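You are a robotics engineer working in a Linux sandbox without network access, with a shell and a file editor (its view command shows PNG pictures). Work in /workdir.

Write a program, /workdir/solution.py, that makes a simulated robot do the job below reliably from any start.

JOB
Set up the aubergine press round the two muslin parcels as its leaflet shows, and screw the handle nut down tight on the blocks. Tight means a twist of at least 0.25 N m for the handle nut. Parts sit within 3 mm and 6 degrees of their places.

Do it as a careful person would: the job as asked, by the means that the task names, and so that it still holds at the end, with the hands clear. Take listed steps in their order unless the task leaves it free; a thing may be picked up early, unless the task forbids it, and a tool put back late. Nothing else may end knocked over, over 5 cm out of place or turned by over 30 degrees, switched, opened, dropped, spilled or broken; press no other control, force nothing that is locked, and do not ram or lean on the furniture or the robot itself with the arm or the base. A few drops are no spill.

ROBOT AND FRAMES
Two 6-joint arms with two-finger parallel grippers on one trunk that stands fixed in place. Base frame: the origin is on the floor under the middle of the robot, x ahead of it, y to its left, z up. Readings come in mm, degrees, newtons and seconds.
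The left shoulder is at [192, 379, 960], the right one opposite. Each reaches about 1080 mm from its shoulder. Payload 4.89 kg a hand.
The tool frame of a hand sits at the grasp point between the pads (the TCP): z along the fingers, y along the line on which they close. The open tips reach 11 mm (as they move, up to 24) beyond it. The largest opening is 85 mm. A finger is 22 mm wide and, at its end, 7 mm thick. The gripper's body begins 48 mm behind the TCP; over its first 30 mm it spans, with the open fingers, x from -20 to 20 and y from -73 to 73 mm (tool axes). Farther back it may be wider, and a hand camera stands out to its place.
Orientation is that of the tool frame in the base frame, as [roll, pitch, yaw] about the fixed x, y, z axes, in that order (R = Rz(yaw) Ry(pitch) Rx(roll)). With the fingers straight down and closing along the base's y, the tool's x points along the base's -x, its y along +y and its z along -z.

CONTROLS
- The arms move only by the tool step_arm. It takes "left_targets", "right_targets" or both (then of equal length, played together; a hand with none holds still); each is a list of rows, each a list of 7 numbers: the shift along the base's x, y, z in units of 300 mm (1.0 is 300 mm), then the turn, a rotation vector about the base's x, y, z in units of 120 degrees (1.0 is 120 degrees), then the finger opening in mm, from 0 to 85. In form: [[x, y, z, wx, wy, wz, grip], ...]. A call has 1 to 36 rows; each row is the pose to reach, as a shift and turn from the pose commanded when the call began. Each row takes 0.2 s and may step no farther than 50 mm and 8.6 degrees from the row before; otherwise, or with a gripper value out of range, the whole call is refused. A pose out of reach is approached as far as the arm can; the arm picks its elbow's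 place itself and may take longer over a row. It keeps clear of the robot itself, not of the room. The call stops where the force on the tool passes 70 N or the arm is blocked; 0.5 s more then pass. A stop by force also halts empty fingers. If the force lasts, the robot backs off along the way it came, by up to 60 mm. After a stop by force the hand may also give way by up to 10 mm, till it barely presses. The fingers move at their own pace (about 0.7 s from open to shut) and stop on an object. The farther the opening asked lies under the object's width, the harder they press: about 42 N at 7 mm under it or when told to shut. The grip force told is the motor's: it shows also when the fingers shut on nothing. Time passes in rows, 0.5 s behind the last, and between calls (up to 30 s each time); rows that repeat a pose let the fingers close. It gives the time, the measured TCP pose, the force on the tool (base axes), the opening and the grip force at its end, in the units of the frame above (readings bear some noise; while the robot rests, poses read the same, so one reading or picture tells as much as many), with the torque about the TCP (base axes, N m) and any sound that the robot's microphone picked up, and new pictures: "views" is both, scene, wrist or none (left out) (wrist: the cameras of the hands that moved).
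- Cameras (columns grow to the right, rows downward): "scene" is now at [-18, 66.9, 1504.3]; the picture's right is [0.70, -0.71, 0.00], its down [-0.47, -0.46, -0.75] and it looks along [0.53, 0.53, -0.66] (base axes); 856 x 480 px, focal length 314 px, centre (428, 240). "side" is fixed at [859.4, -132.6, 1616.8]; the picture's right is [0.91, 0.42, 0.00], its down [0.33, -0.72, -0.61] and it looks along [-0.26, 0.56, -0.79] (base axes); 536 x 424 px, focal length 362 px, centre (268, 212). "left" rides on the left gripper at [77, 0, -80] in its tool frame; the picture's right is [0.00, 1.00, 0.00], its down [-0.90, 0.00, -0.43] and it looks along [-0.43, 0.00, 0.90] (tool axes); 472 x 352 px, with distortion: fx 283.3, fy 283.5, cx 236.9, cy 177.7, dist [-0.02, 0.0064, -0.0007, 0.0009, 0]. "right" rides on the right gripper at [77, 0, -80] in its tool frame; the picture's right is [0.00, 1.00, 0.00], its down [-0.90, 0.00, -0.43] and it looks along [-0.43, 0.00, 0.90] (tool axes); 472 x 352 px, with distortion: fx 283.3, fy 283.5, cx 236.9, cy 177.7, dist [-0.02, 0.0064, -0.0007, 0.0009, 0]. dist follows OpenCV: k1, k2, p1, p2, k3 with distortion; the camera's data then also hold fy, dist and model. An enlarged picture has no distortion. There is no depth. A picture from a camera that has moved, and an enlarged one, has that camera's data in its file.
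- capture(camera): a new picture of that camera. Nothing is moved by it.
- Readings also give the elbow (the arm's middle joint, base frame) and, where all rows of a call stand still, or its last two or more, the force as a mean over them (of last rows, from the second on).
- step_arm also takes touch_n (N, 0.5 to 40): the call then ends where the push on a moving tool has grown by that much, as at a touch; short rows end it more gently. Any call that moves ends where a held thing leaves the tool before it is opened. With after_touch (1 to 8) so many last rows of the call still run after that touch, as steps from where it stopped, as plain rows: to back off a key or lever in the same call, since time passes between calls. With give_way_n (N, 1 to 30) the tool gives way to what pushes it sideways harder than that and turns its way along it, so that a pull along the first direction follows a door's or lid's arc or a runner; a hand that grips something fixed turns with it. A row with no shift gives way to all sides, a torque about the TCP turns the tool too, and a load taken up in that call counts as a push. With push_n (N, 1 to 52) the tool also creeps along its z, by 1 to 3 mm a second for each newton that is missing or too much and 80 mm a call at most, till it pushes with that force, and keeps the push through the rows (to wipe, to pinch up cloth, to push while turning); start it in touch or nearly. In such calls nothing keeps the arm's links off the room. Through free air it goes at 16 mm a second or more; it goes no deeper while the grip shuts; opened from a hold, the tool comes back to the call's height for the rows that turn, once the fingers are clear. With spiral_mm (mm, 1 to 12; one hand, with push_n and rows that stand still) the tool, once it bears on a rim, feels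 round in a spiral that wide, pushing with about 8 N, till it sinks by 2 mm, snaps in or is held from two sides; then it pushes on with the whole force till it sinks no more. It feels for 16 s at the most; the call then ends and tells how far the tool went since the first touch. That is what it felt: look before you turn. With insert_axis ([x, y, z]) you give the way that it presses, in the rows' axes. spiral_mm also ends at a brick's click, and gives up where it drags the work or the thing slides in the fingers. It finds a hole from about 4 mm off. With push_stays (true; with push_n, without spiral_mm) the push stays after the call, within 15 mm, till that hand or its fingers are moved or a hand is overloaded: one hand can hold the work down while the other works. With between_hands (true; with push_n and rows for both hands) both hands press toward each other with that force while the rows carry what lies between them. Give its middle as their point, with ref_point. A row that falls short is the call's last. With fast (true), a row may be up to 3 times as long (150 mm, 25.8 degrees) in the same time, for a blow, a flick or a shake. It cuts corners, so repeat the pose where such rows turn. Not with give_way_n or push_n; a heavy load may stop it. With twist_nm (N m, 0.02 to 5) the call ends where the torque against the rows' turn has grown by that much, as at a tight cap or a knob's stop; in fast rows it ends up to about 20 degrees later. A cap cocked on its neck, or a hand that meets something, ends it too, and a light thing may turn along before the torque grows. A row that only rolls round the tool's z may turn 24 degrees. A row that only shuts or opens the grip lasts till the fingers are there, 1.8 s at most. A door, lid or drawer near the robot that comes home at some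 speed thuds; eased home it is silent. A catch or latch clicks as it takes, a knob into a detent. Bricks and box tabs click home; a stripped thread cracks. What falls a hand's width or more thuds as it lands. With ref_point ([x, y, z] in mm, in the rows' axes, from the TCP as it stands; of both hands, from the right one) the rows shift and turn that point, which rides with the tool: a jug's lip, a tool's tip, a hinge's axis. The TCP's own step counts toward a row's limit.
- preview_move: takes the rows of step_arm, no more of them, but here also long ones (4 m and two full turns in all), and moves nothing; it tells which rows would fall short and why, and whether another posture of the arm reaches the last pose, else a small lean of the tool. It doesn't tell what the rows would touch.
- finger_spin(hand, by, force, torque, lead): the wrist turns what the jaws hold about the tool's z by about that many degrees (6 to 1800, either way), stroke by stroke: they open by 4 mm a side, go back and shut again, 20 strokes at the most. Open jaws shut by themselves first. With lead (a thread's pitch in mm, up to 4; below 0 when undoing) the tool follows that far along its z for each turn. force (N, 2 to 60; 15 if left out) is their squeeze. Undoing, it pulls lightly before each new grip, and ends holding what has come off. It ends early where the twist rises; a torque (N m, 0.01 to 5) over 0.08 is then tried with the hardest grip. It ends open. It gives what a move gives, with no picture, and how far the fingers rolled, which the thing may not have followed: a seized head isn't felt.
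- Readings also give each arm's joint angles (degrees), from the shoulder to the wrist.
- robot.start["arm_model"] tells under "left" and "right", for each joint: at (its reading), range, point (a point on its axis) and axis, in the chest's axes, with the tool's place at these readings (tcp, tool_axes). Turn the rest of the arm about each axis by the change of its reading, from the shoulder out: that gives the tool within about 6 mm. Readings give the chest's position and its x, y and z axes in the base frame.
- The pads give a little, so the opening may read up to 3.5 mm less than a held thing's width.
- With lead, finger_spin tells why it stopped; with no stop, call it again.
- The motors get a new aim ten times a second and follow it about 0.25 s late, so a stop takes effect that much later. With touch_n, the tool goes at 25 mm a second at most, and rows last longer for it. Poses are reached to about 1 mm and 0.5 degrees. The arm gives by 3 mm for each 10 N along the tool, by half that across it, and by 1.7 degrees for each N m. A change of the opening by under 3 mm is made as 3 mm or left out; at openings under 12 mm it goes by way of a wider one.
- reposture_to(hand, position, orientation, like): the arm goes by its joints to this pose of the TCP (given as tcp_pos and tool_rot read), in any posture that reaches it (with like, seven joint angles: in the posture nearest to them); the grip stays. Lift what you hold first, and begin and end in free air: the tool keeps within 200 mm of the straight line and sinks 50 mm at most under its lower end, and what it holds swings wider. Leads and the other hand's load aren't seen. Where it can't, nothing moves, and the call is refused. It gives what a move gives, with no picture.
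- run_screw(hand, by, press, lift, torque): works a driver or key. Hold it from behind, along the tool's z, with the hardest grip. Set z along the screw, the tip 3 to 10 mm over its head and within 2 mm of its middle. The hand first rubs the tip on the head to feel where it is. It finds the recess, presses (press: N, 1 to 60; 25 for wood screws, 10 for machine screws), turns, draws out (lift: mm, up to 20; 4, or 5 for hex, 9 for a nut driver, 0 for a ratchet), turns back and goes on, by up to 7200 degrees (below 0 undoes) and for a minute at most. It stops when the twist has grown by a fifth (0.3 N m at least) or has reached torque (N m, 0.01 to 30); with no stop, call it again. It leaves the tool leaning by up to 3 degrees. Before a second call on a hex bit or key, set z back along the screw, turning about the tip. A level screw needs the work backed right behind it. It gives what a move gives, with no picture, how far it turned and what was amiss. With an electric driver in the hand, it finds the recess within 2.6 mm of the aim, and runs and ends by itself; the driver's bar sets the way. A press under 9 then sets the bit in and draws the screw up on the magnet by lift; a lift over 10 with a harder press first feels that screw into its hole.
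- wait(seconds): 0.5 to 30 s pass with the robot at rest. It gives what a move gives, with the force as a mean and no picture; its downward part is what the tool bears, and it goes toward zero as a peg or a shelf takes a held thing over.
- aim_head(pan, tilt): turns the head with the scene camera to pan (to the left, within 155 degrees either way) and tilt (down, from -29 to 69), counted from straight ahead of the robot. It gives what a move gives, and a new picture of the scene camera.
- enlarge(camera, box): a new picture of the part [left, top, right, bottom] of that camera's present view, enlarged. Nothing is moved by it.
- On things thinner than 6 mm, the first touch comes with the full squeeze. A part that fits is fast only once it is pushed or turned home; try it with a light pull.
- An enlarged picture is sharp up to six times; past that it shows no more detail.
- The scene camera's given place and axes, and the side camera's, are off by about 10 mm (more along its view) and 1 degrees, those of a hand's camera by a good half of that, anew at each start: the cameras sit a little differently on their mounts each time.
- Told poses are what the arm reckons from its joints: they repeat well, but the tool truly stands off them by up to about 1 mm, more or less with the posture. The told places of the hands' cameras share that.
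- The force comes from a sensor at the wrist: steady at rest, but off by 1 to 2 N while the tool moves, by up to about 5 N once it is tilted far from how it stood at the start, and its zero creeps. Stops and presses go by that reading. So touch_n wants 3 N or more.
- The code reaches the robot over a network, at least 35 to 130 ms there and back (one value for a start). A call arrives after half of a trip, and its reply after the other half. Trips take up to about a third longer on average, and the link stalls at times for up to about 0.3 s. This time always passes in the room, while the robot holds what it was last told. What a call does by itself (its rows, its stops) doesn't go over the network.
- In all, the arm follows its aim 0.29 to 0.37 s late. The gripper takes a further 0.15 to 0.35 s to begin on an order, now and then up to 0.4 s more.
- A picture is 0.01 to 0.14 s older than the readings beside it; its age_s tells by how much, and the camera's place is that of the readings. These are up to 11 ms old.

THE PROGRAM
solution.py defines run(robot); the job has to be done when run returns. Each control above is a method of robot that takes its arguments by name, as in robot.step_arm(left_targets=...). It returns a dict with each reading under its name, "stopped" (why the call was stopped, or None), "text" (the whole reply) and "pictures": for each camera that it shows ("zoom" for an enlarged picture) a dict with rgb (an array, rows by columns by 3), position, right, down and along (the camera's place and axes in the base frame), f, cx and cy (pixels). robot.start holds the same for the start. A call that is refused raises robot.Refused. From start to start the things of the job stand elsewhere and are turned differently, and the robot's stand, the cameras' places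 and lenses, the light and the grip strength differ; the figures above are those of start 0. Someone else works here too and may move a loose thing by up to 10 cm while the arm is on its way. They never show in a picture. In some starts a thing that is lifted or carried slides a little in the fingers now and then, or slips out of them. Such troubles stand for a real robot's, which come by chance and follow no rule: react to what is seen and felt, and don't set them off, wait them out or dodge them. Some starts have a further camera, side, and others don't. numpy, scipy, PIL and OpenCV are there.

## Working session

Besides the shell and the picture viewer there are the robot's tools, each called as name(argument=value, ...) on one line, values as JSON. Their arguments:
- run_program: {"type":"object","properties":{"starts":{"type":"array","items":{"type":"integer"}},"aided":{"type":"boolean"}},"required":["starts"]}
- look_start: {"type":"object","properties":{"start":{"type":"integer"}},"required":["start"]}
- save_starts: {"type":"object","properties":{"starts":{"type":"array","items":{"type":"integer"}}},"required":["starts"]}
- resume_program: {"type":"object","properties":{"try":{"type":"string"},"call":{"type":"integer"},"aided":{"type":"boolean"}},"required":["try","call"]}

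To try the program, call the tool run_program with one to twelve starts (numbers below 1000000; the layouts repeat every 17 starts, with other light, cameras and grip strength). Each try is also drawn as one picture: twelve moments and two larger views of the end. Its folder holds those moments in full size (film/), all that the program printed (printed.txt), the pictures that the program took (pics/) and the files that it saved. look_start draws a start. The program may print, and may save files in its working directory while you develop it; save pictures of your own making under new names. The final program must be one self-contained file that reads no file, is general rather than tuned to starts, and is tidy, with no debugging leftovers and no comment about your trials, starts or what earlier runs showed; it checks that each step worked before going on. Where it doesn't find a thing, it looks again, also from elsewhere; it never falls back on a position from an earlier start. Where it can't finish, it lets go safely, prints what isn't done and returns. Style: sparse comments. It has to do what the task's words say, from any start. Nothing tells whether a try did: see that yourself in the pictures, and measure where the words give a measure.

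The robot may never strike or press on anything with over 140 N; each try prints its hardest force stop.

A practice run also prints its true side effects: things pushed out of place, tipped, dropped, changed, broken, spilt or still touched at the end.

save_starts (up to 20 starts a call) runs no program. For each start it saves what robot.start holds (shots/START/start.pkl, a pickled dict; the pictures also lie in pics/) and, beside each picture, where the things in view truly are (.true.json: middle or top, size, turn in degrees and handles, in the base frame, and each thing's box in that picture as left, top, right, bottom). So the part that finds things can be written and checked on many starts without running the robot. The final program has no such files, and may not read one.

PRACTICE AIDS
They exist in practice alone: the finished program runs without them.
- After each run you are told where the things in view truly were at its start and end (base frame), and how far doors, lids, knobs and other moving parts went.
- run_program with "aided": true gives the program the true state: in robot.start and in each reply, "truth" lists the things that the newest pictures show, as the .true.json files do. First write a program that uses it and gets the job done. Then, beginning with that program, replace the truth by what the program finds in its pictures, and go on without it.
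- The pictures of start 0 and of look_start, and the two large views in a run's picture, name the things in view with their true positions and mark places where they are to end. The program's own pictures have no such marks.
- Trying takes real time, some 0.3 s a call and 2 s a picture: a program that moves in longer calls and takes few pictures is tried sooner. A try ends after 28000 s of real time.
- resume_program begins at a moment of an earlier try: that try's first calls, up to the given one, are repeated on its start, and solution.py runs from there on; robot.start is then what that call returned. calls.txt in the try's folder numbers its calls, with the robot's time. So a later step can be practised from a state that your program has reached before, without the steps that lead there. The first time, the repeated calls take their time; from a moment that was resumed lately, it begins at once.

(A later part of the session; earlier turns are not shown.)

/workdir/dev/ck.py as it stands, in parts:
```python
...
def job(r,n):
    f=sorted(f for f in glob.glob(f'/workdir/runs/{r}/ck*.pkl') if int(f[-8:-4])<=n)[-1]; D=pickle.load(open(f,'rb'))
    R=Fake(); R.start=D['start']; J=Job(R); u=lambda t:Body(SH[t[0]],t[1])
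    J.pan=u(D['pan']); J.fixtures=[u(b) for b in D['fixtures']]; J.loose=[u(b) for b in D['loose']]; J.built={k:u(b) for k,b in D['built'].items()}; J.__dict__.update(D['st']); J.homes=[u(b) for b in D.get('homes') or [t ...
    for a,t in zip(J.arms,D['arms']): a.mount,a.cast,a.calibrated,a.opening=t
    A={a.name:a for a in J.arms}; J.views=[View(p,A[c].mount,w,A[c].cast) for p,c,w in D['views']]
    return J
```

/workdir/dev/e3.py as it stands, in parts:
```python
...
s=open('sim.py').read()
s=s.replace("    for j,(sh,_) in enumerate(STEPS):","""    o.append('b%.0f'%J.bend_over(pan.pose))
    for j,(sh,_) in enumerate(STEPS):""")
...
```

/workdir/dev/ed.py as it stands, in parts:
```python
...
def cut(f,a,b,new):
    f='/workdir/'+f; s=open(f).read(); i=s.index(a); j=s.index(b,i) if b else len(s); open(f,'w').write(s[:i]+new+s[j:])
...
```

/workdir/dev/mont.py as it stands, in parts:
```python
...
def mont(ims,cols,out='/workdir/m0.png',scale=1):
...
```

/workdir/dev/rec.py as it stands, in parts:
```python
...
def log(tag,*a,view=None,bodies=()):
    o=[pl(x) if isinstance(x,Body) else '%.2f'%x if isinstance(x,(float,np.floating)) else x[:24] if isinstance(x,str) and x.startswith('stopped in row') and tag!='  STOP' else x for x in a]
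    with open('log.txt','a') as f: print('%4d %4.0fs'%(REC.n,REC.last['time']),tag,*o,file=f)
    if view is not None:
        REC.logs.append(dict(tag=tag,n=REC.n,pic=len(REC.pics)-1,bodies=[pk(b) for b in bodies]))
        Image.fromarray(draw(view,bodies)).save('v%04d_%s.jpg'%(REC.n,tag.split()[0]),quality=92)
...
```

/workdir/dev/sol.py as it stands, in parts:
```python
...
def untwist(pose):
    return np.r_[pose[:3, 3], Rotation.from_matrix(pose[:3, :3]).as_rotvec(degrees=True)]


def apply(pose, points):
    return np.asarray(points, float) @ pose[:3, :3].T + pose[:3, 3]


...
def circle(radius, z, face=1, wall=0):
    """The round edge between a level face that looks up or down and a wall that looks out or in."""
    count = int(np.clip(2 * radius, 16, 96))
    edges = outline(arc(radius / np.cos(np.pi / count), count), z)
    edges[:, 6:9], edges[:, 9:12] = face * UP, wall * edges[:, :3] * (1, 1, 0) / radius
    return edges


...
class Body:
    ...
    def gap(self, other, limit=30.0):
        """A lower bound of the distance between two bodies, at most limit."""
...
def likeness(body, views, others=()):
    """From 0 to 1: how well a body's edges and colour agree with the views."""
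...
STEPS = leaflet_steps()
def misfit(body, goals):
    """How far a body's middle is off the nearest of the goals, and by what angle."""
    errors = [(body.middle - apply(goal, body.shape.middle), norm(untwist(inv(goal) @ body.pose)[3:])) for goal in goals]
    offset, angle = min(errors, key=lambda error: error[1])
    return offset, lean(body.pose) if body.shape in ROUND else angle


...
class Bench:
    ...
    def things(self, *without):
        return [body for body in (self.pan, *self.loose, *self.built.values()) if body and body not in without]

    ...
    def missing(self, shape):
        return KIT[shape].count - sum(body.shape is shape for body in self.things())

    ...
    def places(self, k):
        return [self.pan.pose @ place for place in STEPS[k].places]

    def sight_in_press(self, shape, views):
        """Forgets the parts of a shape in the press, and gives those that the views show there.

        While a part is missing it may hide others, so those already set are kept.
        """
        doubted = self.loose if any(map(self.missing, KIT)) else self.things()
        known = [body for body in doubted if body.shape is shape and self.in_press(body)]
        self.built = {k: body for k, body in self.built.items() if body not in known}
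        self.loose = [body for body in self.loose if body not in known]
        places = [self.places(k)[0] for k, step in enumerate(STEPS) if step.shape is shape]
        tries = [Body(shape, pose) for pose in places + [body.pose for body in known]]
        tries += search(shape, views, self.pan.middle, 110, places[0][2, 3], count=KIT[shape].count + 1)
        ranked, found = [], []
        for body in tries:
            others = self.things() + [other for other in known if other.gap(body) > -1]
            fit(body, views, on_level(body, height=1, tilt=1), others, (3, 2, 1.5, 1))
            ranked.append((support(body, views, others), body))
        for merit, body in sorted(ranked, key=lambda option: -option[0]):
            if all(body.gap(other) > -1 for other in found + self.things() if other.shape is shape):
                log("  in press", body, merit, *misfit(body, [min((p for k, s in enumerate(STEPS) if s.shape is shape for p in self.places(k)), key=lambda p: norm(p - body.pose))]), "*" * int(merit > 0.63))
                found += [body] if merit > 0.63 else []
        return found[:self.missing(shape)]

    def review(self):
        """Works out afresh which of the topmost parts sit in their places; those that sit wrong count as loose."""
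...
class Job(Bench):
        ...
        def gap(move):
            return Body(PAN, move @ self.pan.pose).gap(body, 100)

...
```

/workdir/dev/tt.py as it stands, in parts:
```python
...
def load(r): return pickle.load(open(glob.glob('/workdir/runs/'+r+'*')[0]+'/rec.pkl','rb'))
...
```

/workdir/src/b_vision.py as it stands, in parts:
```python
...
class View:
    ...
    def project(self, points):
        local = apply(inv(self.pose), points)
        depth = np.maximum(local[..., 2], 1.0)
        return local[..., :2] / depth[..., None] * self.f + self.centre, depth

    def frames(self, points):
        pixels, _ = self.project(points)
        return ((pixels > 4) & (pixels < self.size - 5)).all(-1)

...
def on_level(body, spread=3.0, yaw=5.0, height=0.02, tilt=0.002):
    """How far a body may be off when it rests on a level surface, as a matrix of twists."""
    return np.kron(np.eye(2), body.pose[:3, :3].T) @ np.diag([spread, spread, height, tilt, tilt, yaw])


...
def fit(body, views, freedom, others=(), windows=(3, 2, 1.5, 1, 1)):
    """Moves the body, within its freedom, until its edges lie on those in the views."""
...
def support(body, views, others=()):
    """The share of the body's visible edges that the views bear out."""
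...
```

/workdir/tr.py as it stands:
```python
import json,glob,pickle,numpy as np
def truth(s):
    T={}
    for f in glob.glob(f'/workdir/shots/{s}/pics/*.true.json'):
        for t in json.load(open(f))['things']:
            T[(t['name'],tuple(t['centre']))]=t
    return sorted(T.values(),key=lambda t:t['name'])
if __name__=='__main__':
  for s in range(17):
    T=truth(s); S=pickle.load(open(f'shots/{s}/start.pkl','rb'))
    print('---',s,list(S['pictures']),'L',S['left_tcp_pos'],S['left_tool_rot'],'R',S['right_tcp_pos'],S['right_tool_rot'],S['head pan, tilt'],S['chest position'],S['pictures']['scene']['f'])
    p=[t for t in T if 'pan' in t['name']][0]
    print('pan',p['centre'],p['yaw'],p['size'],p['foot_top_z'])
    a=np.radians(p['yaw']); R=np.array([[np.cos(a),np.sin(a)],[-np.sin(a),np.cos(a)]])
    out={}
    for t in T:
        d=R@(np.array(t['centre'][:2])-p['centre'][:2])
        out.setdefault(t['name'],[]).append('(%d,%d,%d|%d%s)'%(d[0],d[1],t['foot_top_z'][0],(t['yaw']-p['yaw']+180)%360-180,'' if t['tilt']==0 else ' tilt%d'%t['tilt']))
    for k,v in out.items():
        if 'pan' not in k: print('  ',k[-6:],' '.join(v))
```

```bash
cd /workdir; sed -n 421,830p src/f_job.py
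```

```text
            raise Trouble(f"the {giver.load.shape.name} can't be handed over")
        self.set_down(taker, plan.goal)

    def draw_out(self, body):
        """Slides a part into the open, with the shut fingertips on its top; False if they can't get there."""
        others = self.obstacles(body)

        def merit(move):
            stages = [Body(body.shape, shift(*move * share) @ body.pose) for share in (0.15, 0.4, 0.7, 1)]
            gaps = [min(stage.gap(other, 50) for other in others) for stage in stages]
            edge = apply(inv(self.frame), stages[-1].middle)[1] + FRONT - 60
            bare = self.bare(apply(stages[-1].pose, body.shape.core), self.views) if body.heights[0] < TRAY - 2 else 0
            return (gaps[-1] + 8 * min(*gaps, edge, 0) + 120 * bare - norm(move) / 10
                    - 20 * self.shunned[patch(body.pose), tuple(move)])

        moves = sorted(np.vstack([arc(45, 16), arc(90, 16)]), key=merit, reverse=True)
        drag = next(drags(self.ready, body, moves[:8], others), None)
        if drag is None:
            return False
        arm, pose, move = drag
        self.shunned[patch(body.pose), tuple(move)] += 1
        self.employ(arm)
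        arm.travel(raised(pose, 40), self.obstacles(), opening=0)
        self.loose.remove(body)
        self.doubts.append(body.middle + np.r_[move, 0] / 2)
        arm.lower(raised(pose, -5), 40, slow=14, touch=4)
        log("draw", body, move, arm.name, lean(pose), (arm.pose - pose)[:3, 3], arm.force, arm.stopped)
        pressed = raised(arm.pose, -2.5)
        arm.move(pressed, shift(*move) @ pressed, length=4, touch_n=20)
        log("drawn", (arm.pose - pose)[:3, 3], arm.force, arm.stopped)
        arm.rise(60)
        return True

    def make_room(self, body):
        """Takes the press a little away from a part beside it; False if that gains nothing."""
        def gap(move):
            return Body(PAN, move @ self.pan.pose).gap(body, 100)

        if gap(np.eye(4)) > 60:
            return False
        moves = [move for move in self.press_moves() if self.bend_over(move @ self.pan.pose) > 30]
        move = max(moves, key=gap, default=np.eye(4))
        if gap(move) < gap(np.eye(4)) + 25 or not self.carry_press(move):
            return False
        self.doubts.insert(0, body.middle)
        return True

    def take(self, plan):
        arm, body, grasp = plan.arm, plan.body, plan.grasp
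        body.pose, others = plan.start, self.things(body)

        def look(*offsets):
            view, before = arm.look(apply(body.pose, body.shape.corners)), body.middle
            tries = [Body(body.shape, shift(*offset) @ body.pose) for offset in ((0, 0), *offsets)]
            sure, seen = best_fit(tries, [view], on_level, others, (3, 2, 1.5, 1, 1))
            body.pose = seen.pose
            log("look", body, body.middle - before, sure, view=view, bodies=[body])
            return sure, norm(body.middle - before)

        def give_up():
            self.shunned[patch(plan.start @ grasp.pose)] += 1.5
            arm.rise(60)
            self.loose.remove(body)
            raise Lost(body)

        self.employ(arm)
        way = way_up(body.pose @ grasp.pose)
        hover = 22 + body.heights[1] - apply(body.pose @ grasp.pose, gripper(round(grasp.width)).corners)[:, 2].min()
        arm.travel(shift(*way * hover) @ body.pose @ grasp.pose, self.obstacles(), plan.opening)
        first, _ = look(*arc(4, 4))
        if first < 0.45:
            give_up()
        target = body.pose @ grasp.pose
        arm.lower(raised(target, -1.0 if body.shape is BOARD else 0), hover - 10, way=way)
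        log("down", untwist(inv(target) @ arm.pose), arm.force, arm.stopped)
        short = (arm.pose - target)[2, 3]
        second, moved = look()
        if second < 0.6 * first or moved > 3 or short > max(grasp.spare, 2.5 if body.shape in (BOARD, HOOP) else 5):
            give_up()
        arm.grip(grasp.width - 8)
        log("grip", arm.width, arm.squeeze, arm.force)
        if not arm.gripping or abs(arm.width + 0.5 - grasp.width) > 3:
            arm.grip(plan.opening)
            give_up()
        self.loose.remove(body)
        arm.load, arm.slid = Body(body.shape, inv(arm.pose) @ body.pose), 0.0
        arm.rise(60)
        self.check_hold(arm, arm.look(self.around_load(arm)))

    def around_load(self, arm):
        corners = apply(arm.held.pose, arm.load.shape.corners)
        return np.vstack([corners, corners - 10 * UP])

    def check_hold(self, arm, view, others=()):
        """Measures how the part lies in the fingers now, and whether it has slid down in them."""
        if not arm.gripping:
            raise Trouble(f"the {arm.load.shape.name} slipped out")
        body = arm.held
        pose = slipped(body, arm.pose, view, np.arange(-arm.slid, 26 - arm.slid, 1.3), others)
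        body.pose = body.pose if pose is None else pose
        fit(body, [view], in_fingers(body, arm.pose, *((0.2, 0.3) if pose is None else (1, 1))), others, (2, 1.5, 1, 0.8))
        arm.slid = max(0.0, arm.slid + (arm.held.middle - body.middle)[2])
        log("hold", untwist(inv(arm.held.pose) @ body.pose), support(body, [view], others), arm.width, np.array(slipped.info[0]), *slipped.info[1:], *["SLID"] * (pose is not None), view=view, bodies=[body])
        arm.load.pose = inv(arm.pose) @ body.pose

    def let_go(self, arm):
        body = arm.held
        arm.grip(arm.width + (3.3 if body.shape is PARCEL else RELEASE))
        arm.load = None
        arm.rise(60)
        return body

    def set_down(self, arm, goal, anyhow=False):
        """Stands the held part on the table or a tray; anyhow lets it go at whatever height it touches."""
        arm.travel(raised(goal @ inv(arm.load.pose), 55), self.obstacles())
        self.check_hold(arm, arm.look(self.around_load(arm)))
        arm.lower(raised(goal @ inv(arm.load.pose), -8 - arm.slid), 50, slow=20, touch=5)
        log("set_down", untwist(inv(goal) @ arm.held.pose), arm.force, arm.stopped)
        height = arm.held.pose[2, 3] - goal[2, 3]
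        if not arm.gripping or height > 7 and not anyhow:
            raise Trouble("the part didn't come down on the table")
        body = self.let_go(arm)
        body.pose = shift(*(body.pose - goal)[:2, 3]) @ goal
        if abs(height) < 3 and goal[2, 2] > 0.999:
            self.loose.append(body)
        else:
            self.doubts.append(body.middle)

    def look_at_press(self, arm, clear=True):
        """Checks the pan and, while it hangs clear of its seat, the held part."""
        view = arm.look(np.vstack([apply(self.pan.pose, prism(arc(95), 0, 30)), self.around_load(arm)]))
        if clear or not arm.gripping:
            self.check_hold(arm, view, self.things())
        self.check_press(view, held=[arm.held])
        return view

    def put(self, arm, k, goal):
        """Seats the held part as step k asks and lets go of it."""
        shape, entry, place = STEPS[k].shape, KIT[STEPS[k].shape].entry, inv(self.pan.pose) @ goal
        outward = self.pan.pose[:3, :2] @ apply(place, shape.middle)[:2]
        outward *= entry.outward / max(norm(outward), 1)

        def target():
            return self.pan.pose @ place @ inv(arm.load.pose)

        hovers = [shift(*outward * share) @ raised(target(), entry.hover) for share in (1, 0.7, 0.4, 0.2)]
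        arm.travel(next((pose for pose in hovers if arm.posture(pose, 14.0)), hovers[-1]), self.obstacles())
        for attempt in range(3):
            self.look_at_press(arm)
            if arm.clearance(target(), self.obstacles(), arm.width + 3) < -2:
                raise Trouble(f"the {shape.name} lies badly in the fingers")
            arm.lower(raised(target(), 0 if entry.drop else -2.5 - arm.slid), entry.straight, 18 if shape in (STAVE, NUT) else 8)
            log("set", untwist(inv(target()) @ arm.pose), arm.force, arm.torque, arm.stopped)
            if attempt and shape in (STAVE, NUT) and arm.gripping and (arm.pose - target())[2, 3] > entry.sag:
                arm.feel_in()
                log("spiral", untwist(inv(target()) @ arm.pose), arm.force, arm.stopped)
            if entry.drop and arm.stopped:
                arm.rise(0.8)
            view, body = self.look_at_press(arm, False), arm.held
            height = misfit(body, [self.pan.pose @ place])[0][2]
            down = height < entry.sag + 1.8 * attempt * (shape is BLOCK)
            if down and not entry.drop:
                body.pose = raised(body.pose, -height)
                if shape is not STAVE:
                    fit(body, [view], on_level(body, 0.5, 0.5), self.things(), (2, 1.5, 1, 0.8))
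                arm.load.pose = inv(arm.pose) @ body.pose
            offset, angle = misfit(body, [self.pan.pose @ place])
            log("seat", offset, angle, "height", height, support(body, [view], self.things()), view=view, bodies=[body])
            if down and (shape is STAVE or norm(offset[:2]) < 1.5 + 0.4 * attempt and angle < 3.5):
                self.built[k] = Body(shape, raised(self.let_go(arm).pose, -entry.drop))
                return self.inspect(arm, k)
            if arm.slid > 5 and not down:
                break
            arm.rise(6 if down else 12)
        raise Trouble(f"the {shape.name} doesn't go into its place", self.pan.middle)

    def inspect(self, arm, k):
        """Checks the part just set, and the others of its kind."""
        view, right = arm.look(apply(self.pan.pose, prism(arc(90), 0, 110))), True
        self.check_press(view)
        for j, body in self.built.items():
            if body.shape is STEPS[k].shape:
                goals, others = self.places(j), self.things(body)
                poses = [body.pose, min(goals, key=lambda goal: norm(goal - body.pose))]
                poses += [body.pose @ turn(z=yaw) for yaw in (-4, 4) if body.shape is PARCEL]
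                tries = [Body(body.shape, pose) for pose in poses]
                sure, seen = best_fit(tries, [view], lambda b: on_level(b, yaw=2, height=0.3, tilt=0.5), others)
                log("placed" if j == k else "  other", j, *misfit(seen, goals), sure, *["WRONG"][:int(disorder(seen, goals) > 1)], view=view if j == k else None, bodies=[seen])
                if j == k or sure > 0.7:
                    body.pose = seen.pose
                    right = right and sure > 0.5 and disorder(seen, goals) < 1
        if not right:
            raise Trouble(f"a {STEPS[k].shape.name} seems to sit wrong", self.pan.middle)
        self.shunned.clear()

    def bend_over(self, pan):
        """How far the better arm's elbow is still bent with its hand over the spindle."""
        postures = [arm.posture(pan @ at(0, 0, NUT_START + 28, yaw) @ HUB_GRASP.pose, 1.0)
                    for arm in self.ready for yaw in (0, 180)]
        return max((posture.bend for posture in postures if posture), default=0)

    def fetch_press(self):
        """Brings the press within the arms' reach."""
        move = max(self.press_moves(), default=None,
                   key=lambda move: min(self.bend_over(move @ self.pan.pose), 38) - norm(move[:2, 3]) / 20)
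        if move is None or not self.carry_press(move):
            raise Trouble("the press is out of reach")

    def carry_press(self, move):
        """Lifts the press by its spindle and shifts it; False if no hand gets there."""
        plan = best_plan(self.ready, self.pan, [move @ self.pan.pose], self.obstacles(self.pan), self.shunned)
        if plan is None:
            return False
        arm = plan.arm
        self.employ(arm)
        arm.travel(raised(self.pan.pose @ plan.grasp.pose, 50), self.obstacles(), opening=40)
        self.check_press(arm.look(apply(self.pan.pose, prism(arc(95), 0, 100))))
        grip = self.pan.pose @ plan.grasp.pose
        arm.lower(grip, 40)
        arm.grip(3)
        log("fetch", move[:2, 3], arm.width, arm.force, arm.stopped)
        if not arm.gripping or abs(arm.width - plan.grasp.width) > 3:
            arm.grip(40)
            raise Lost(self.pan)
        arm.move(raised(grip, 14), length=4)
        log("lift", arm.width, arm.force, arm.stopped)
        arm.move(move @ raised(grip, 14), length=5, touch_n=15)
        arm.lower(raised(arm.pose, -20), 20, slow=20, touch=8)
        log("fetched", untwist(inv(move @ grip) @ arm.pose), arm.force, arm.stopped)
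        self.move_press(shift(*(arm.pose - grip)[:2, 3]) @ self.pan.pose)
        arm.grip(40)
        arm.rise(50)
        self.doubts.append(self.pan.middle)
        return True

    def grip_nut(self, arm, nut):
        """Takes the hub between the bar's arms, with the wrist wound back."""
        grasp = HUB_GRASP

        def target():
            return at(*self.pan.pose[:2, 3], nut.pose[2, 3], heading(nut.pose[:, 0])) @ grasp.pose

        for _ in range(2):
            posture = arm.posture(raised(target(), 28), 8.0)
            if posture is None or abs(posture.roll + 75) > 92:
                nut.pose = nut.pose @ turn(z=180)
        above, now = raised(target(), 28), arm.posture(arm.pose, 5.0)
        if now and posture and norm((arm.pose - above)[:3, 3]) < 8 and lean(arm.pose) < 2:
            arm.roll(arm.posture(above, 8.0).roll - now.roll)
        else:
            arm.travel(above, self.obstacles(), grasp.width + 13)
        view, others = arm.look(apply(self.pan.pose, prism(arc(90), 0, 150))), self.things(nut)
        self.check_press(view)
        tries = [Body(NUT, nut.pose @ turn(z=wrap(yaw, 180))) for yaw in range(0, 180, 10)]
        sure, seen = best_fit(tries, [view], lambda body: on_level(body, 1, 5, 1), others, (3, 1.5, 1))
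        log("nut", untwist(inv(nut.pose) @ seen.pose), seen.pose[2, 3] - TABLE, sure, view=view, bodies=[seen])
        if sure < 0.4:
            raise Trouble("the nut isn't seen on the spindle")
        nut.pose = seen.pose
        arm.lower(target(), 24, slow=0)
        if arm.pose[2, 3] > target()[2, 3] + 3:
            raise Trouble("the fingers don't get down to the nut's hub")
        arm.grip(grasp.width - 9)
        if not arm.gripping or abs(arm.width - grasp.width) > 3:
            raise Trouble("the fingers have no hold on the nut")

    def pull_tight(self, arm, zero):
        """Turns on in small steps, till the fingers bear on the bar if need be; gives the greatest twist."""
        twists = [0.0]
        for _ in range(16):
            arm.play([arm.pose @ turn(z=angle) for angle in (1.5, 3, 3, 3)], twist_nm=0.5)
            twists.append(arm.torque[2] - zero)
            if twists[-1] >= TWIST_AIM or arm.stopped:
                break
        log("tight", np.array(twists), arm.width, arm.stopped)
        return max(twists)

    def screw_down(self):
        nut = self.built[len(STEPS) - 1]
        poses = [at(*nut.pose[:3, 3], yaw) @ HUB_GRASP.pose for yaw in (0, 120, 240)]
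        arm = min(self.ready, key=lambda a: min(strain(a, pose, 28) for pose in poses) + self.shunned[a, NUT])
        self.shunned[arm, NUT] += 1
        self.employ(arm)
        twists = []
        for _ in range(30):
            self.grip_nut(arm, nut)
            zero, hold = arm.torque[2], inv(arm.pose) @ nut.pose
            if not arm.roll(min(180, 115 - arm.posture(arm.pose, 5.0).roll), 15, push_n=4, twist_nm=0.15):
                twists.append(self.pull_tight(arm, zero))
            nut.pose = arm.pose @ hold
            log("turn", nut.pose[2, 3] - TABLE, arm.force, arm.torque, zero, arm.stopped)
            arm.grip(arm.width + 13)
            arm.rise(28)
            if twists and twists[-1] >= TWIST_AIM or sum(twist >= TWIST_ENOUGH for twist in twists) > 1:
                if nut.pose[2, 3] - TABLE > NUT_SEAT + 4:
                    raise Trouble("the nut binds above the blocks")
                self.tight = True
                return
        raise Trouble("the nut doesn't come tight")

    def free_hand(self, arm):
        """After a trouble: stands what the hand still holds where it is safe, and lifts the hand."""
        arm.read(self.robot.wait(seconds=0.5))
        if arm.load is None:
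            arm.grip(max(arm.opening, arm.width + 10))
        elif not arm.gripping:
            self.doubts.append(arm.held.middle)
            arm.load = None
        if arm.pose[2, 3] < TABLE + 230:
            arm.rise(40)
        if arm.load is not None:
            self.put_aside(arm)

    def put_aside(self, arm):
        """Stands the held part in the open, or else lays it there as flat as the hold allows."""
        shape, hold = arm.load.shape, inv(arm.load.pose)

        def fitting(goals):
            return (goal for goal in goals if strain(arm, goal @ hold, 60) < 5
                    and min(map(Body(shape, goal).gap, self.obstacles())) > 4
                    and arm.clearance(goal @ hold, self.obstacles(), min(85, arm.width + RELEASE)) > 0)

        def lying():
            bodies = [Body(shape, turn(z=yaw) @ turn(y=tilt) @ DOWN @ arm.load.pose)
                      for tilt in range(-54, 55, 9) for yaw in range(0, 360, 45)]
            places = np.array(self.open_places(shape, shape.radius + 5))
            for body, place in product(sorted(bodies, key=lambda b: round(b.middle[2] - b.heights[0])), places):
                yield shift(*place - (*body.middle[:2], body.heights[0])) @ body.pose

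        goals = list(fitting(self.stops(shape))) or list(islice(fitting(lying()), 20))
        if not goals:
            raise Trouble(f"there is no place for the {shape.name}")
        tries = self.shunned[arm, "aside"]
        self.shunned[arm, "aside"] += 1
        self.set_down(arm, goals[5 * tries % len(goals)], tries % 2 == 1)

    def advance(self):
        """Does the next thing that is still to do."""
        todo = [k for k in range(len(STEPS)) if k not in self.built]
        if self.frame is None or not self.ready:
            self.find_press(first=int(self.frame is not None))
            for arm in self.arms:
                self.calibrate(arm)
            if not self.ready:
                raise Trouble("no hand camera gets a good look at the pan")
        elif not self.surveyed:
            self.survey()
            self.surveyed = True
            self.seek(self.pan.middle)
        elif self.doubts:
            spot = self.doubts.pop()
            self.look_round(spot)
            if not self.doubts:
                self.seek(spot)
        elif len(todo) > 2 and self.bend_over(self.pan.pose) < 27:
            self.fetch_press()
        elif todo:
            self.set_part(todo[0])
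        else:
            self.screw_down()

    def work(self):
        """Works until the press is tight or one step has failed too often."""
        failures, trouble = Counter(), None
        for _ in range(120):
            if self.tight or failures[len(self.built)] > 10:
                break
            try:
                for arm in self.arms if trouble else ():
                    self.free_hand(arm)
                trouble = None
                checkpoint(self)
                self.advance()
            except (Trouble, self.robot.Refused) as error:
                trouble = error
                failures[len(self.built)] += 1
                log("TROUBLE", str(error)[:200])
                if getattr(error, "spot", None) is not None:
                    self.doubts.append(error.spot)
        return trouble

    def finish(self):
        """Lets go of anything still held, on whatever lies under it, and draws the arms back."""
        for arm in self.arms:
            for action in (self.free_hand, self.put_down_here, self.park):
                try:
                    action(arm)
                except (Trouble, self.robot.Refused) as error:
                    print("While clearing the hands:", error)

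    def put_down_here(self, arm):
        if arm.load is not None:
            arm.lower(raised(arm.pose, TABLE - 2 - arm.held.heights[0]), 400, touch=5)
            self.let_go(arm)


def run(robot):
    job = Job(robot)
    trouble = job.work()
    job.finish()
    if job.tight:
        print("The press is set up and its nut is tight.")
    else:
        todo = Counter(step.shape.name for k, step in enumerate(STEPS) if k not in job.built)
        print("Not done:", *(f"{count} x {name} to set," for name, count in todo.items()), "the nut to tighten.")
        print("The last trouble:", trouble)
```

```bash
cd /workdir/dev; cat rec.py ed.py build.sh res.sh lg.sh ck.py tt.py mv.py p7.py hook_s10.py hook_drop.py; ls; ls /workdir; nproc
```

```text
import pickle, time as _time
from PIL import Image
class Rec:
    """Dev wrapper: records pictures."""
    def __init__(s,r): s.r=r; s.Refused=r.Refused; s.start=r.start; s.pics=[]; s.tag=''; s.last=r.start; s.n=0; s.logs=[]; s.k=0; s.calls=[]; s.t0=_time.time()
    def __getattr__(s,k):
        f=getattr(s.r,k)
        def g(**kw):
            s.n+=1
            if _time.time()-s.t0>CAP: raise TimeoutError('dev cap')
            o=f(**kw)
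            if 'left_tcp_pos' in o: s.last=o
            s.calls.append((s.n,k,kw,{a:b for a,b in o.items() if a not in('pictures','truth')}))
            if o.get('truth'): s.truth=o['truth']
            if o.get('stopped') and 'as much as was asked' not in o['stopped']: log('  STOP',o['stopped'][:150])
            if k not in('capture','enlarge'):
                snd=[l for l in o['text'].split('\n') if 'sound' in l.lower() or 'heard' in l.lower()]
                if snd: log('  SOUND',*snd)
            else:
                c=kw['camera']; s.pics.append(dict(pic=list(o['pictures'].values())[0],cam=c,tag=s.tag,n=s.n,wide=k=='capture' and c in HANDS,truth=o.get('truth'),w=s.last.get(c+'_gripper_width')))
            return o
        return g
    def save(s,**extra):
        pickle.dump(dict(pics=s.pics,logs=s.logs,calls=s.calls,**extra),open('rec.pkl','wb'))
np.set_printoptions(precision=2,suppress=True,linewidth=200)
def pl(b): return '%s(%.1f,%.1f,%.1f|%.1f lean %.1f)'%(b.shape.name,*b.middle,heading(b.pose[:,0]),lean(b.pose))
SH={s.name:s for s in (PAN,ROOM,LEAFLET,STAVE,HOOP,PARCEL,BOARD,BLOCK,NUT)}
def pk(b): return b and (b.shape.name,b.pose.copy())
def unpk(t): return t and Body(SH[t[0]],t[1])
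def draw(v,bodies,k=1,col=(0,255,0)):
    im=cv2.resize(v.rgb.astype(np.uint8),None,fx=k,fy=k,interpolation=cv2.INTER_CUBIC)
    for b in bodies:
        e=moved_edges(b.pose,b.shape.edges); e=e[facing(e,v.pose[:3,3])[0]]
        e=e[v.shows(e[:,:3],[o for o in bodies if o.shape is not LEAFLET])]
        for u in (v.project(e[:,:3])[0]+.5)*k-.5: cv2.circle(im,(int(u[0]*16),int(u[1]*16)),9,col,-1,cv2.LINE_AA,4)
    return im
REC=None
def log(tag,*a,view=None,bodies=()):
    o=[pl(x) if isinstance(x,Body) else '%.2f'%x if isinstance(x,(float,np.floating)) else x[:24] if isinstance(x,str) and x.startswith('stopped in row') and tag!='  STOP' else x for x in a]
    with open('log.txt','a') as f: print('%4d %4.0fs'%(REC.n,REC.last['time']),tag,*o,file=f)
    if view is not None:
        REC.logs.append(dict(tag=tag,n=REC.n,pic=len(REC.pics)-1,bodies=[pk(b) for b in bodies]))
        Image.fromarray(draw(view,bodies)).save('v%04d_%s.jpg'%(REC.n,tag.split()[0]),quality=92)
def checkpoint(J):
    pickle.dump(dict(n=REC.n,start={x:REC.start[x] for x in REC.start if x!='truth'},pan=pk(J.pan),fixtures=[pk(b) for b in J.fixtures],loose=[pk(b) for b in J.loose],built={k:pk(b) for k,b in J.built.items()},
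        arms=[(a.mount,a.cast,a.calibrated,a.opening) for a in J.arms],st={a:getattr(J,a) for a in('frame','surveyed','refuted','doubts')},homes=[pk(b) for b in J.homes],
        views=[(p['pic'],p['cam'],p['w']) for p in REC.pics if p.get('wide')][-9:]),open('ck%04d.pkl'%REC.n,'wb'))
    log('=== ck',len(J.built))
    if len(J.built)>=STOP: raise StopIteration
def restore(robot,path):
    global REC
    D=pickle.load(open(path,'rb'))
    REC=Rec(robot); REC.start=D['start']; REC.n=D['n']; J=Job(REC); REC.last=D['start']
    J.pan=unpk(D['pan']); J.fixtures=[unpk(b) for b in D.get('fixtures') or [D['leaflet']]]; J.loose=[unpk(b) for b in D['loose']]; J.built={k:unpk(b) for k,b in D['built'].items()}
    J.__dict__.update(D['st']); J.homes=[unpk(b) for b in D.get('homes') or [t for t in D['loose'] if t[0]!='stave']]
    r=REC.wait(seconds=0.5)
    for a,t in zip(J.arms,D['arms']): a.mount,a.cast,a.calibrated,a.opening=t; a.read(r)
    A={a.name:a for a in J.arms}
    J.views=[View(p,A[c].mount,w,A[c].cast) for p,c,w in D['views']]
    REC.pics=[dict(pic=p,cam=c,w=w,wide=True,n=0,tag='',truth=None) for p,c,w in D['views']]
    return J
def judge(T):
    p=[t for t in T if 'pan' in t['name']]
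    if not p: return 'no pan'
    P=at(*p[0]['centre'][:2],TABLE,p[0]['yaw'])@shift(0,8.5,0); o={}
    S=[t['centre'][:2] for t in T if 'stave' in t['name'] and norm(t['centre'][:2]-P[:2,3])<58]
    if len(S)==8: P[:2,3]=np.mean(S,0)
    N={'muslin parcel':(PARCEL,(0,25.7,26)),'basket stave':(STAVE,(0,0,50)),'steel hoop':(HOOP,(0,0,8.7)),'half board':(BOARD,(0,26.6,13)),'pressing block':(BLOCK,(0,0,12)),'handle nut':(NUT,(0,0,18.25))}
    for t in T:
        if t['name'] in N:
            sh,c=N[t['name']]; G=[P@g for s in STEPS if s.shape is sh for g in s.places]
            if sh is PARCEL: G=[g@shift(0,-1.6,0) for g in G]
            if sh is NUT: G=[P@shift(z=NUT_SEAT)]
            d=min(norm(apply(g,c)-t['centre']) for g in G)
            a=0 if sh in ROUND else min(abs(wrap(heading(g[:,0])-t['yaw'],sh.period)) for g in G if norm(apply(g,c)-t['centre'])<d+.1)
            o.setdefault(sh.name[:6],[]).append('%.1f/%.0f'%(d,max(a,min(t['tilt'],180-t['tilt']))))
    return '; '.join('%s x%d %.1f/%d'%(k,len(v),max(float(x.split('/')[0]) for x in v),max(int(x.split('/')[1]) for x in v)) for k,v in o.items())
def drive(J):
    import traceback
    try:
        t=J.work()
        try:
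            a=min(J.ready,key=lambda a:norm((a.pose-J.pan.pose)[:3,3])); a.rise(60); REC.truth=None; v=a.look(apply(J.pan.pose,prism(arc(100),0,150))); log('end',view=v,bodies=[J.pan,*J.built.values()])
            if REC.truth: print(judge(REC.truth)); log('JUDGE',judge(REC.truth))
        except Exception as e: print('judge',repr(e))
        J.finish()
        print('tight' if J.tight else 'NOT DONE %s'%t,len(J.built),'t=%.0f'%REC.last['time'],[l.split('TROUBLE')[1].strip()[:44] for l in open('log.txt') if 'TROUBLE' in l])
    except StopIteration: print('reached',len(J.built),[l.split('TROUBLE')[1].strip()[:44] for l in open('log.txt') if 'TROUBLE' in l])
    except Exception: print(traceback.format_exc()[-900:])
    finally: REC.save(arms={a.name:(a.mount,a.cast) for a in J.arms})
def run(robot):
    global REC
    if RESUME: return drive(restore(robot,RESUME))
    REC=Rec(robot); drive(Job(REC))
RESUME=None; CAP=3300; STOP=99
def sub(f,a,b):
    f='/workdir/'+f; s=open(f).read(); assert s.count(a)==1,(f,s.count(a),a); open(f,'w').write(s.replace(a,b))
def cut(f,a,b,new):
    f='/workdir/'+f; s=open(f).read(); i=s.index(a); j=s.index(b,i) if b else len(s); open(f,'w').write(s[:i]+new+s[j:])
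A,B,C,D,E,F=['src/'+n+'.py' for n in('a_shapes','b_vision','c_search','d_arm','e_grasps','f_job')]
#!/bin/bash
# build.sh [extra test file]
cd /workdir; cat src/[a-y]_*.py > dev/sol.py; cat dev/sol.py $1 > solution.py
#!/bin/bash
# res.sh RUN CALL [hook]: build a solution that resumes from a checkpoint
cd /workdir/dev; (cat rec.py $3; echo "RESUME='/workdir/runs/$1/ck$(printf %04d $2).pkl'") > t_all.py; ./build.sh dev/t_all.py; ls /workdir/runs/$1/ck$(printf %04d $2).pkl
#!/bin/bash
# lg.sh RUN [from] [to] [extra pattern]
awk -v a=${2:-0} -v b=${3:-99999} '$1>=a && $1<=b' /workdir/runs/$1/log.txt | grep -E "TROUBLE|DROP|draw|SLID|examine|gone|WRONG|review|RELAY|JUDGE${4:+|$4}" | sed -E 's/ lean / L/g; s/\.[0-9]([,|])/\1/g; s/ +/ /g' | cut -c1-150
# offline job from a checkpoint
from tt import *
import sol
sol.log=lambda *a,**k:None
class Fake:
    Refused=Exception
def job(r,n):
    f=sorted(f for f in glob.glob(f'/workdir/runs/{r}/ck*.pkl') if int(f[-8:-4])<=n)[-1]; D=pickle.load(open(f,'rb'))
    R=Fake(); R.start=D['start']; J=Job(R); u=lambda t:Body(SH[t[0]],t[1])
    J.pan=u(D['pan']); J.fixtures=[u(b) for b in D['fixtures']]; J.loose=[u(b) for b in D['loose']]; J.built={k:u(b) for k,b in D['built'].items()}; J.__dict__.update(D['st']); J.homes=[u(b) for b in D.get('homes') or [t for t in D['loose'] if t[0]!='stave']]
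    for a,t in zip(J.arms,D['arms']): a.mount,a.cast,a.calibrated,a.opening=t
    A={a.name:a for a in J.arms}; J.views=[View(p,A[c].mount,w,A[c].cast) for p,c,w in D['views']]
    return J
# estimate vs truth for logged bodies
from dv import *
import glob
SH={s.name:s for s in (PAN,ROOM,LEAFLET,STAVE,HOOP,PARCEL,BOARD,BLOCK,NUT)}
N={'stave':'basket stave','hoop':'steel hoop','parcel':'muslin parcel','half board':'half board','block':'pressing block','handle nut':'handle nut','pan':'red press pan'}
def load(r): return pickle.load(open(glob.glob('/workdir/runs/'+r+'*')[0]+'/rec.pkl','rb'))
def view(D,L):
    p=D['pics'][L['pic']]; m,c=D['arms'][p['cam']]; return View(p['pic'],m,p['w'],c)
def tru(D,L,b):
    T=[t for t in D['pics'][L['pic']]['truth'] or [] if t['name']==N[b.shape.name]]
    return min(T,key=lambda t:norm(t['centre']-b.middle),default=None)
if __name__=='__main__':
    D=load(sys.argv[1])
    for L in D['logs']:
        if int(sys.argv[2])<=L['n']<=int(sys.argv[3]) and L['tag']!='pan':
            n,P=L['bodies'][0]; b=Body(SH[n],P); t=tru(D,L,b)
            if t: print(L['n'],L['tag'],n,'est-true',(b.middle-t['centre'])@P[:3,:3],'lean %.1f true %d'%(lean(P),t['tilt']),'yaw %.1f'%wrap(heading(P[:,0])-t['yaw'],180))
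import sys,glob;sys.path.insert(0,'/workdir/dev')
from mont import *
d=glob.glob('/workdir/runs/'+sys.argv[1]+'*')[0]; a,b=int(sys.argv[2]),int(sys.argv[3]); pat=sys.argv[4] if len(sys.argv)>4 else ''
F=[f for f in sorted(glob.glob(d+'/v*.jpg')) if a<=int(f.split('/v')[-1][:4])<=b and any(p in f.split('/')[-1] for p in pat.split(','))]
ims=[]
for f in F:
    im=np.array(Image.open(f)); im=cv2.resize(im,(378,282),interpolation=cv2.INTER_AREA) if len(F)>6 else im; cv2.putText(im,f.split('/')[-1][1:-4],(4,16),0,.55,(255,255,0),2); ims.append(im)
mont(ims,min(len(ims),3 if len(ims)<=9 else 4))
from ck import *
import sol_old as O, collections,sys,os
C={'parcel':(0,25.7,26),'stave':(0,0,50),'hoop':(0,0,8.7),'half board':(0,26.6,13),'block':(0,0,12)}
res=collections.defaultdict(list)
def colour(b,V,o): return likeness(b,V,o)/max(support(b,V,o),1e-3)
for d in sorted(glob.glob('../runs/0[123]*')):
    if not os.path.exists(d+'/rec.pkl'): continue
    try: D=load(d[8:])
    except Exception: continue
    seen=set()
    for i,L in enumerate(D['logs']):
        if L['tag']!='review' or 'arms' not in D: continue
        T=D['pics'][L['pic']]['truth']
        pan=[x for x in D['logs'][:i] if x['tag']=='pan'][-1]; P=Body(PAN,pan['bodies'][0][1])
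        if not T:
            if d.endswith('034_start39') and L['n'] in (122,148): here={0}
            elif d.endswith('034_start35') and L['n']==118: here={0,1}
            else: continue
        else: here={k for k,s in enumerate(STEPS[:15]) if any(t['name']==N[s.shape.name] and norm(apply(P.pose@s.places[0],C[s.shape.name])-t['centre'])<5 for t in T)}
        key=(tuple(here),L['n'] if not T else 0)
        if key in seen: continue
        seen.add(key); V=[view(D,dict(pic=L['pic']-k)) for k in range(3)]
        first=min(k for k in range(16) if k not in here); row=[]
        if first==15: continue
        Bd={k:Body(STEPS[k].shape,P.pose@STEPS[k].places[0]) for k in here}
        for k,s in enumerate(STEPS[:15]):
            if s.shape in (STEPS[first].shape,STEPS[max(first-1,0)].shape):
                o=[P]+[b for j,b in Bd.items() if j!=k]; a=Body(s.shape,P.pose@s.places[0]); b=Body(s.shape,a.pose)
                O.fit(a,V,on_level(a,height=1,tilt=1),o,(3,2,1.5,1)); fit(b,V,on_level(b,height=1,tilt=1),o,(3,2,1.5,1))
                res[s.shape.name,k in here].append((O.support(a,V,o),support(b,V,o),colour(b,V,o),likeness(b,V,o)))
np.set_printoptions(precision=2,suppress=True)
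for k,v in sorted(res.items()):
    v=np.array(v); print(k,len(v),*[n+str(np.percentile(v[:,i],[0,10,50,90,100])) for i,n in enumerate(('old','new','col','like'))])
STOP=10

# practice only: lets parts fall to exercise the recovery
_travel=Arm.travel
RND=None; DROPPED=Counter()
def travel(self,target,obstacles,opening=None):
    global RND
    RND=RND or np.random.default_rng(int(abs(REC.start['left_tcp_pos'][0])*10+REC.start['pictures']['scene']['f']*100)+SEED)
    sh=self.load and self.load.shape
    if sh and DROPPED[sh]<QUOTA.get(sh,0) and RND.random()<CHANCE.get(sh,.6):
        DROPPED[sh]+=1
        poses=[self.pose]
        for t in self.route(target,obstacles): poses+=self.between(poses[-1],t)
        poses+=poses[-1:]*5; i=int(RND.uniform(0,1)*(len(poses)-5)); o=self.opening
        self.play(poses[:max(i-1,1)]); self.play(poses[max(i-1,1):i+5],min(85,self.width+8)); self.grip(o)
        log('DROP',sh.name,i,len(poses)-5,self.held)
        raise Trouble('forced drop')
    _travel(self,target,obstacles,opening)
Arm.travel=travel
SEED=1
QUOTA={PARCEL:1,STAVE:2,HOOP:1,BOARD:1,BLOCK:1,NUT:1}
CHANCE={STAVE:.25,PARCEL:.3}
P16.pkl
P16b.pkl
P16c.pkl
build.sh
c16.pkl
cal.pkl
ch.py
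ck.py
dv.py
e1.py
e18.py
e2.py
e3.py
e4.py
ed.py
g1.py
g2.py
g3.py
g4.py
g5.py
g6.py
g7.py
hook_drop.py
hook_n.py
hook_p.py
hook_s10.py
ih.py
lay.py
lg.sh
mont.py
mv.py
old_b_tail.py
p1.py
p2.py
p3.py
p4.py
p5.py
p6.py
p7.py
p8.py
p9.py
q.py
rec.py
res.sh
s0.txt
s1.txt
sg.py
sim.py
sl.py
sol.py
sol_old.py
src_015
src_017
src_019
src_024
src_034
src_old
t1.py
t2.py
t3.py
t4.py
t5.py
t6.py
t7.py
t8.py
t9.py
t_all.py
t_rev.py
ta.py
tc.py
tf.py
tp.py
trim.py
ts.py
tt.py
v0.py
x0.py
x1.py
x2.py
x3.py
x4.py
x5.py
z1.py
z2.py
z3.py
z4.py
z5.py
z6.py
z7.py
z7b.py
dev
k0.py
m0.png
m1.png
pics
runs
shots
solution.py
src
start0
tr.py
2
```

```bash
cd /workdir/dev; cat dv.py mont.py; ls ../runs | tr '\n' ' '; ls ../shots | tr '\n' ' '; python3 - <<'E'
import json,glob
f=sorted(glob.glob('/workdir/shots/0/pics/*scene*.true.json'))
print(f)
T=json.load(open(f[0]))
T=T if isinstance(T,list) else T.get('things',T)
for t in T:
    if 'stave' not in t['name']: print(t)
E
```

```text
import sys,pickle,time;sys.path.insert(0,'/workdir');sys.path.insert(0,'/workdir/dev')
from sol import *
from mont import mont
from tr import truth
np.set_printoptions(precision=2,suppress=True,linewidth=200)
def draw(v,bodies,k=1,col=(0,255,0),gam=1):
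    im=cv2.resize((255*(v.rgb/255)**gam).astype(np.uint8),None,fx=k,fy=k,interpolation=cv2.INTER_CUBIC)
    for b in bodies:
        e=moved_edges(b.pose,b.shape.edges);s=v.pose[:3,3]-e[:,:3]
        a,c=(e[:,6:9]*s).sum(1)>0,(e[:,9:12]*s).sum(1)>0
        e=e[np.where(e[:,12]>0,a!=c,a|c)]
        e=e[v.shows(e[:,:3],[o for o in bodies if o.shape is not LEAFLET])]
        for u in (v.project(e[:,:3])[0]+.5)*k-.5: cv2.circle(im,(int(u[0]*16),int(u[1]*16)),9,col,-1,cv2.LINE_AA,4)
    return im
def pl(b): return '%s(%.1f,%.1f,%.1f|%.1f lean %.1f)'%(b.shape.name,*b.middle,heading(b.pose[:,0]),lean(b.pose))
import numpy as np, cv2
from PIL import Image
def mont(ims,cols,out='/workdir/m0.png',scale=1):
    ims=[np.asarray(i) for i in ims]
    ims=[np.dstack([i]*3) if i.ndim==2 else i for i in ims]
    h=max(i.shape[0] for i in ims);w=max(i.shape[1] for i in ims)
    rows=-(-len(ims)//cols);W=np.zeros((rows*h,cols*w,3),np.uint8)
    for k,i in enumerate(ims): W[k//cols*h:k//cols*h+i.shape[0],k%cols*w:k%cols*w+i.shape[1]]=i[...,:3]
    if scale!=1: W=cv2.resize(W,None,fx=scale,fy=scale,interpolation=cv2.INTER_AREA if scale<1 else cv2.INTER_CUBIC)
    Image.fromarray(W).save(out)
002_start0 003_start6 004_start16 005_start16 006_start0 006_start7 007_start0 007_start7 008_start18 008_start19 008_start20 008_start21 008_start22 008_start25 008_start26 008_start27 009_start11 010_start11 011_start11 012_start11 013_start11 014_start1 014_start9 015_start1 015_start9 016_start3 016_start4 017_start15 017_start4 017_start5 017_start7 018_start15 018_start4 019_start10 019_start12 019_start13 019_start14 019_start2 019_start8 020_start12 020_start8 021_start12 022_start12 023_start12 024_start28 024_start29 024_start30 024_start31 024_start32 024_start33 025_start31 026_start32 027_start31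 028_start1 028_start5 028_start6 028_start9 029_start1 030_start1 031_start6 032_start6 033_start5 034_start34 034_start35 034_start36 034_start37 034_start38 034_start39 034_start40 034_start41 034_start42 034_start43 034_start44 034_start45 0 1 10 11 12 13 14 15 16 2 3 4 5 6 7 8 9 ['/workdir/shots/0/pics/000_scene.true.json']
{'name': 'red press pan', 'centre': [696.0, 438.0, 813.0], 'size': [173.0, 190.0, 146.0], 'yaw': -39.0, 'tilt': 0, 'foot_top_z': [740.0, 886.0], 'box': [464, 226, 514, 278]}
{'name': 'steel hoop', 'centre': [477.0, 570.0, 754.0], 'size': [134.0, 134.0, 19.0], 'yaw': -125.0, 'tilt': 0, 'foot_top_z': [745.0, 764.0], 'box': [405, 256, 437, 289]}
{'name': 'muslin parcel', 'centre': [907.0, 367.0, 771.0], 'size': [86.0, 36.0, 52.0], 'yaw': -43.0, 'tilt': 0, 'foot_top_z': [745.0, 797.0], 'box': [528, 228, 554, 244]}
{'name': 'half board', 'centre': [860.0, 316.0, 758.0], 'size': [90.0, 38.0, 26.0], 'yaw': -43.0, 'tilt': 0, 'foot_top_z': [745.0, 771.0], 'box': [533, 248, 559, 258]}
{'name': 'pressing block', 'centre': [741.0, 234.0, 757.0], 'size': [20.0, 72.0, 24.0], 'yaw': 141.0, 'tilt': 0, 'foot_top_z': [745.0, 769.0], 'box': [542, 272, 559, 294]}
{'name': 'muslin parcel', 'centre': [992.0, 287.0, 771.0], 'size': [86.0, 36.0, 52.0], 'yaw': -43.0, 'tilt': 0, 'foot_top_z': [745.0, 797.0], 'box': [559, 227, 585, 243]}
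{'name': 'half board', 'centre': [945.0, 237.0, 758.0], 'size': [90.0, 38.0, 26.0], 'yaw': -43.0, 'tilt': 0, 'foot_top_z': [745.0, 771.0], 'box': [565, 247, 591, 257]}
{'name': 'pressing block', 'centre': [804.0, 230.0, 757.0], 'size': [20.0, 72.0, 24.0], 'yaw': -43.0, 'tilt': 0, 'foot_top_z': [745.0, 769.0], 'box': [553, 262, 568, 283]}
```

```bash
cd /workdir/dev; python3 - <<'E'
from ed import *
cut(F,"        ranked, found = [], []\n","        return found[:self.missing(shape)]",'''        ranked, found = [], []
        for body in tries:
            others = self.things() + [other for other in known if other.gap(body) > -1]
            fit(body, views, on_level(body, height=1, tilt=1), others, (3, 2, 1.5, 1))
            merit, expected = likeness(body, views, others), any(norm(body.middle - other.middle) < 4 for other in known)
            if merit > 0.22 and expected or merit > 0.36 and support(body, views, others) > 0.55:
                ranked.append((merit, body))
        for merit, body in sorted(ranked, key=lambda option: -option[0]):
            if all(body.gap(other) > -1 for other in found + self.things() if other.shape is shape):
                log("  in press", body, merit, *misfit(body, [min((p for k, s in enumerate(STEPS) if s.shape is shape for p in self.places(k)), key=lambda p: norm(p - body.pose))]))
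                found.append(body)
''')
E
./build.sh dev/rec.py; echo ok
```

```text
ok
```

```bash
cd /workdir/dev; cat > l1.py <<'E'
from ck import *
ims=[]
for s in (34,35,36,37,38,39):
    r='034_start%d'%s
    cks=sorted(int(f[-8:-4]) for f in glob.glob(f'/workdir/runs/{r}/ck*.pkl'))
    J=job(r,cks[2]); L=J.fixtures[1]
    print(s,len(J.views),untwist(inv(J.frame)@L.pose)[[0,1,5]])
    V=sorted(J.views,key=lambda v:-v.frames(apply(L.pose,[(x,0,0) for x in range(-200,201,20)])).sum())[:2]
    for v in V:
        im=v.rgb.astype(np.uint8).copy()
        for u in v.project(apply(L.pose,[(x,0,0) for x in range(-210,211,10)]))[0]: cv2.circle(im,(int(u[0]),int(u[1])),1,(0,255,0),-1)
        ims.append(im)
mont(ims,4,scale=0.8)
E
python3 l1.py; grep -l -i leaflet ../shots/0/pics/*.json
```

```text
34 6 [  5. 270.  -0.]
35 6 [-35. 215.  -0.]
36 6 [-69.13 234.33  -4.  ]
37 6 [-42.13 243.65   2.  ]
38 6 [-29.39 198.82  -4.  ]
39 6 [-42.13 248.54  -8.  ]
```

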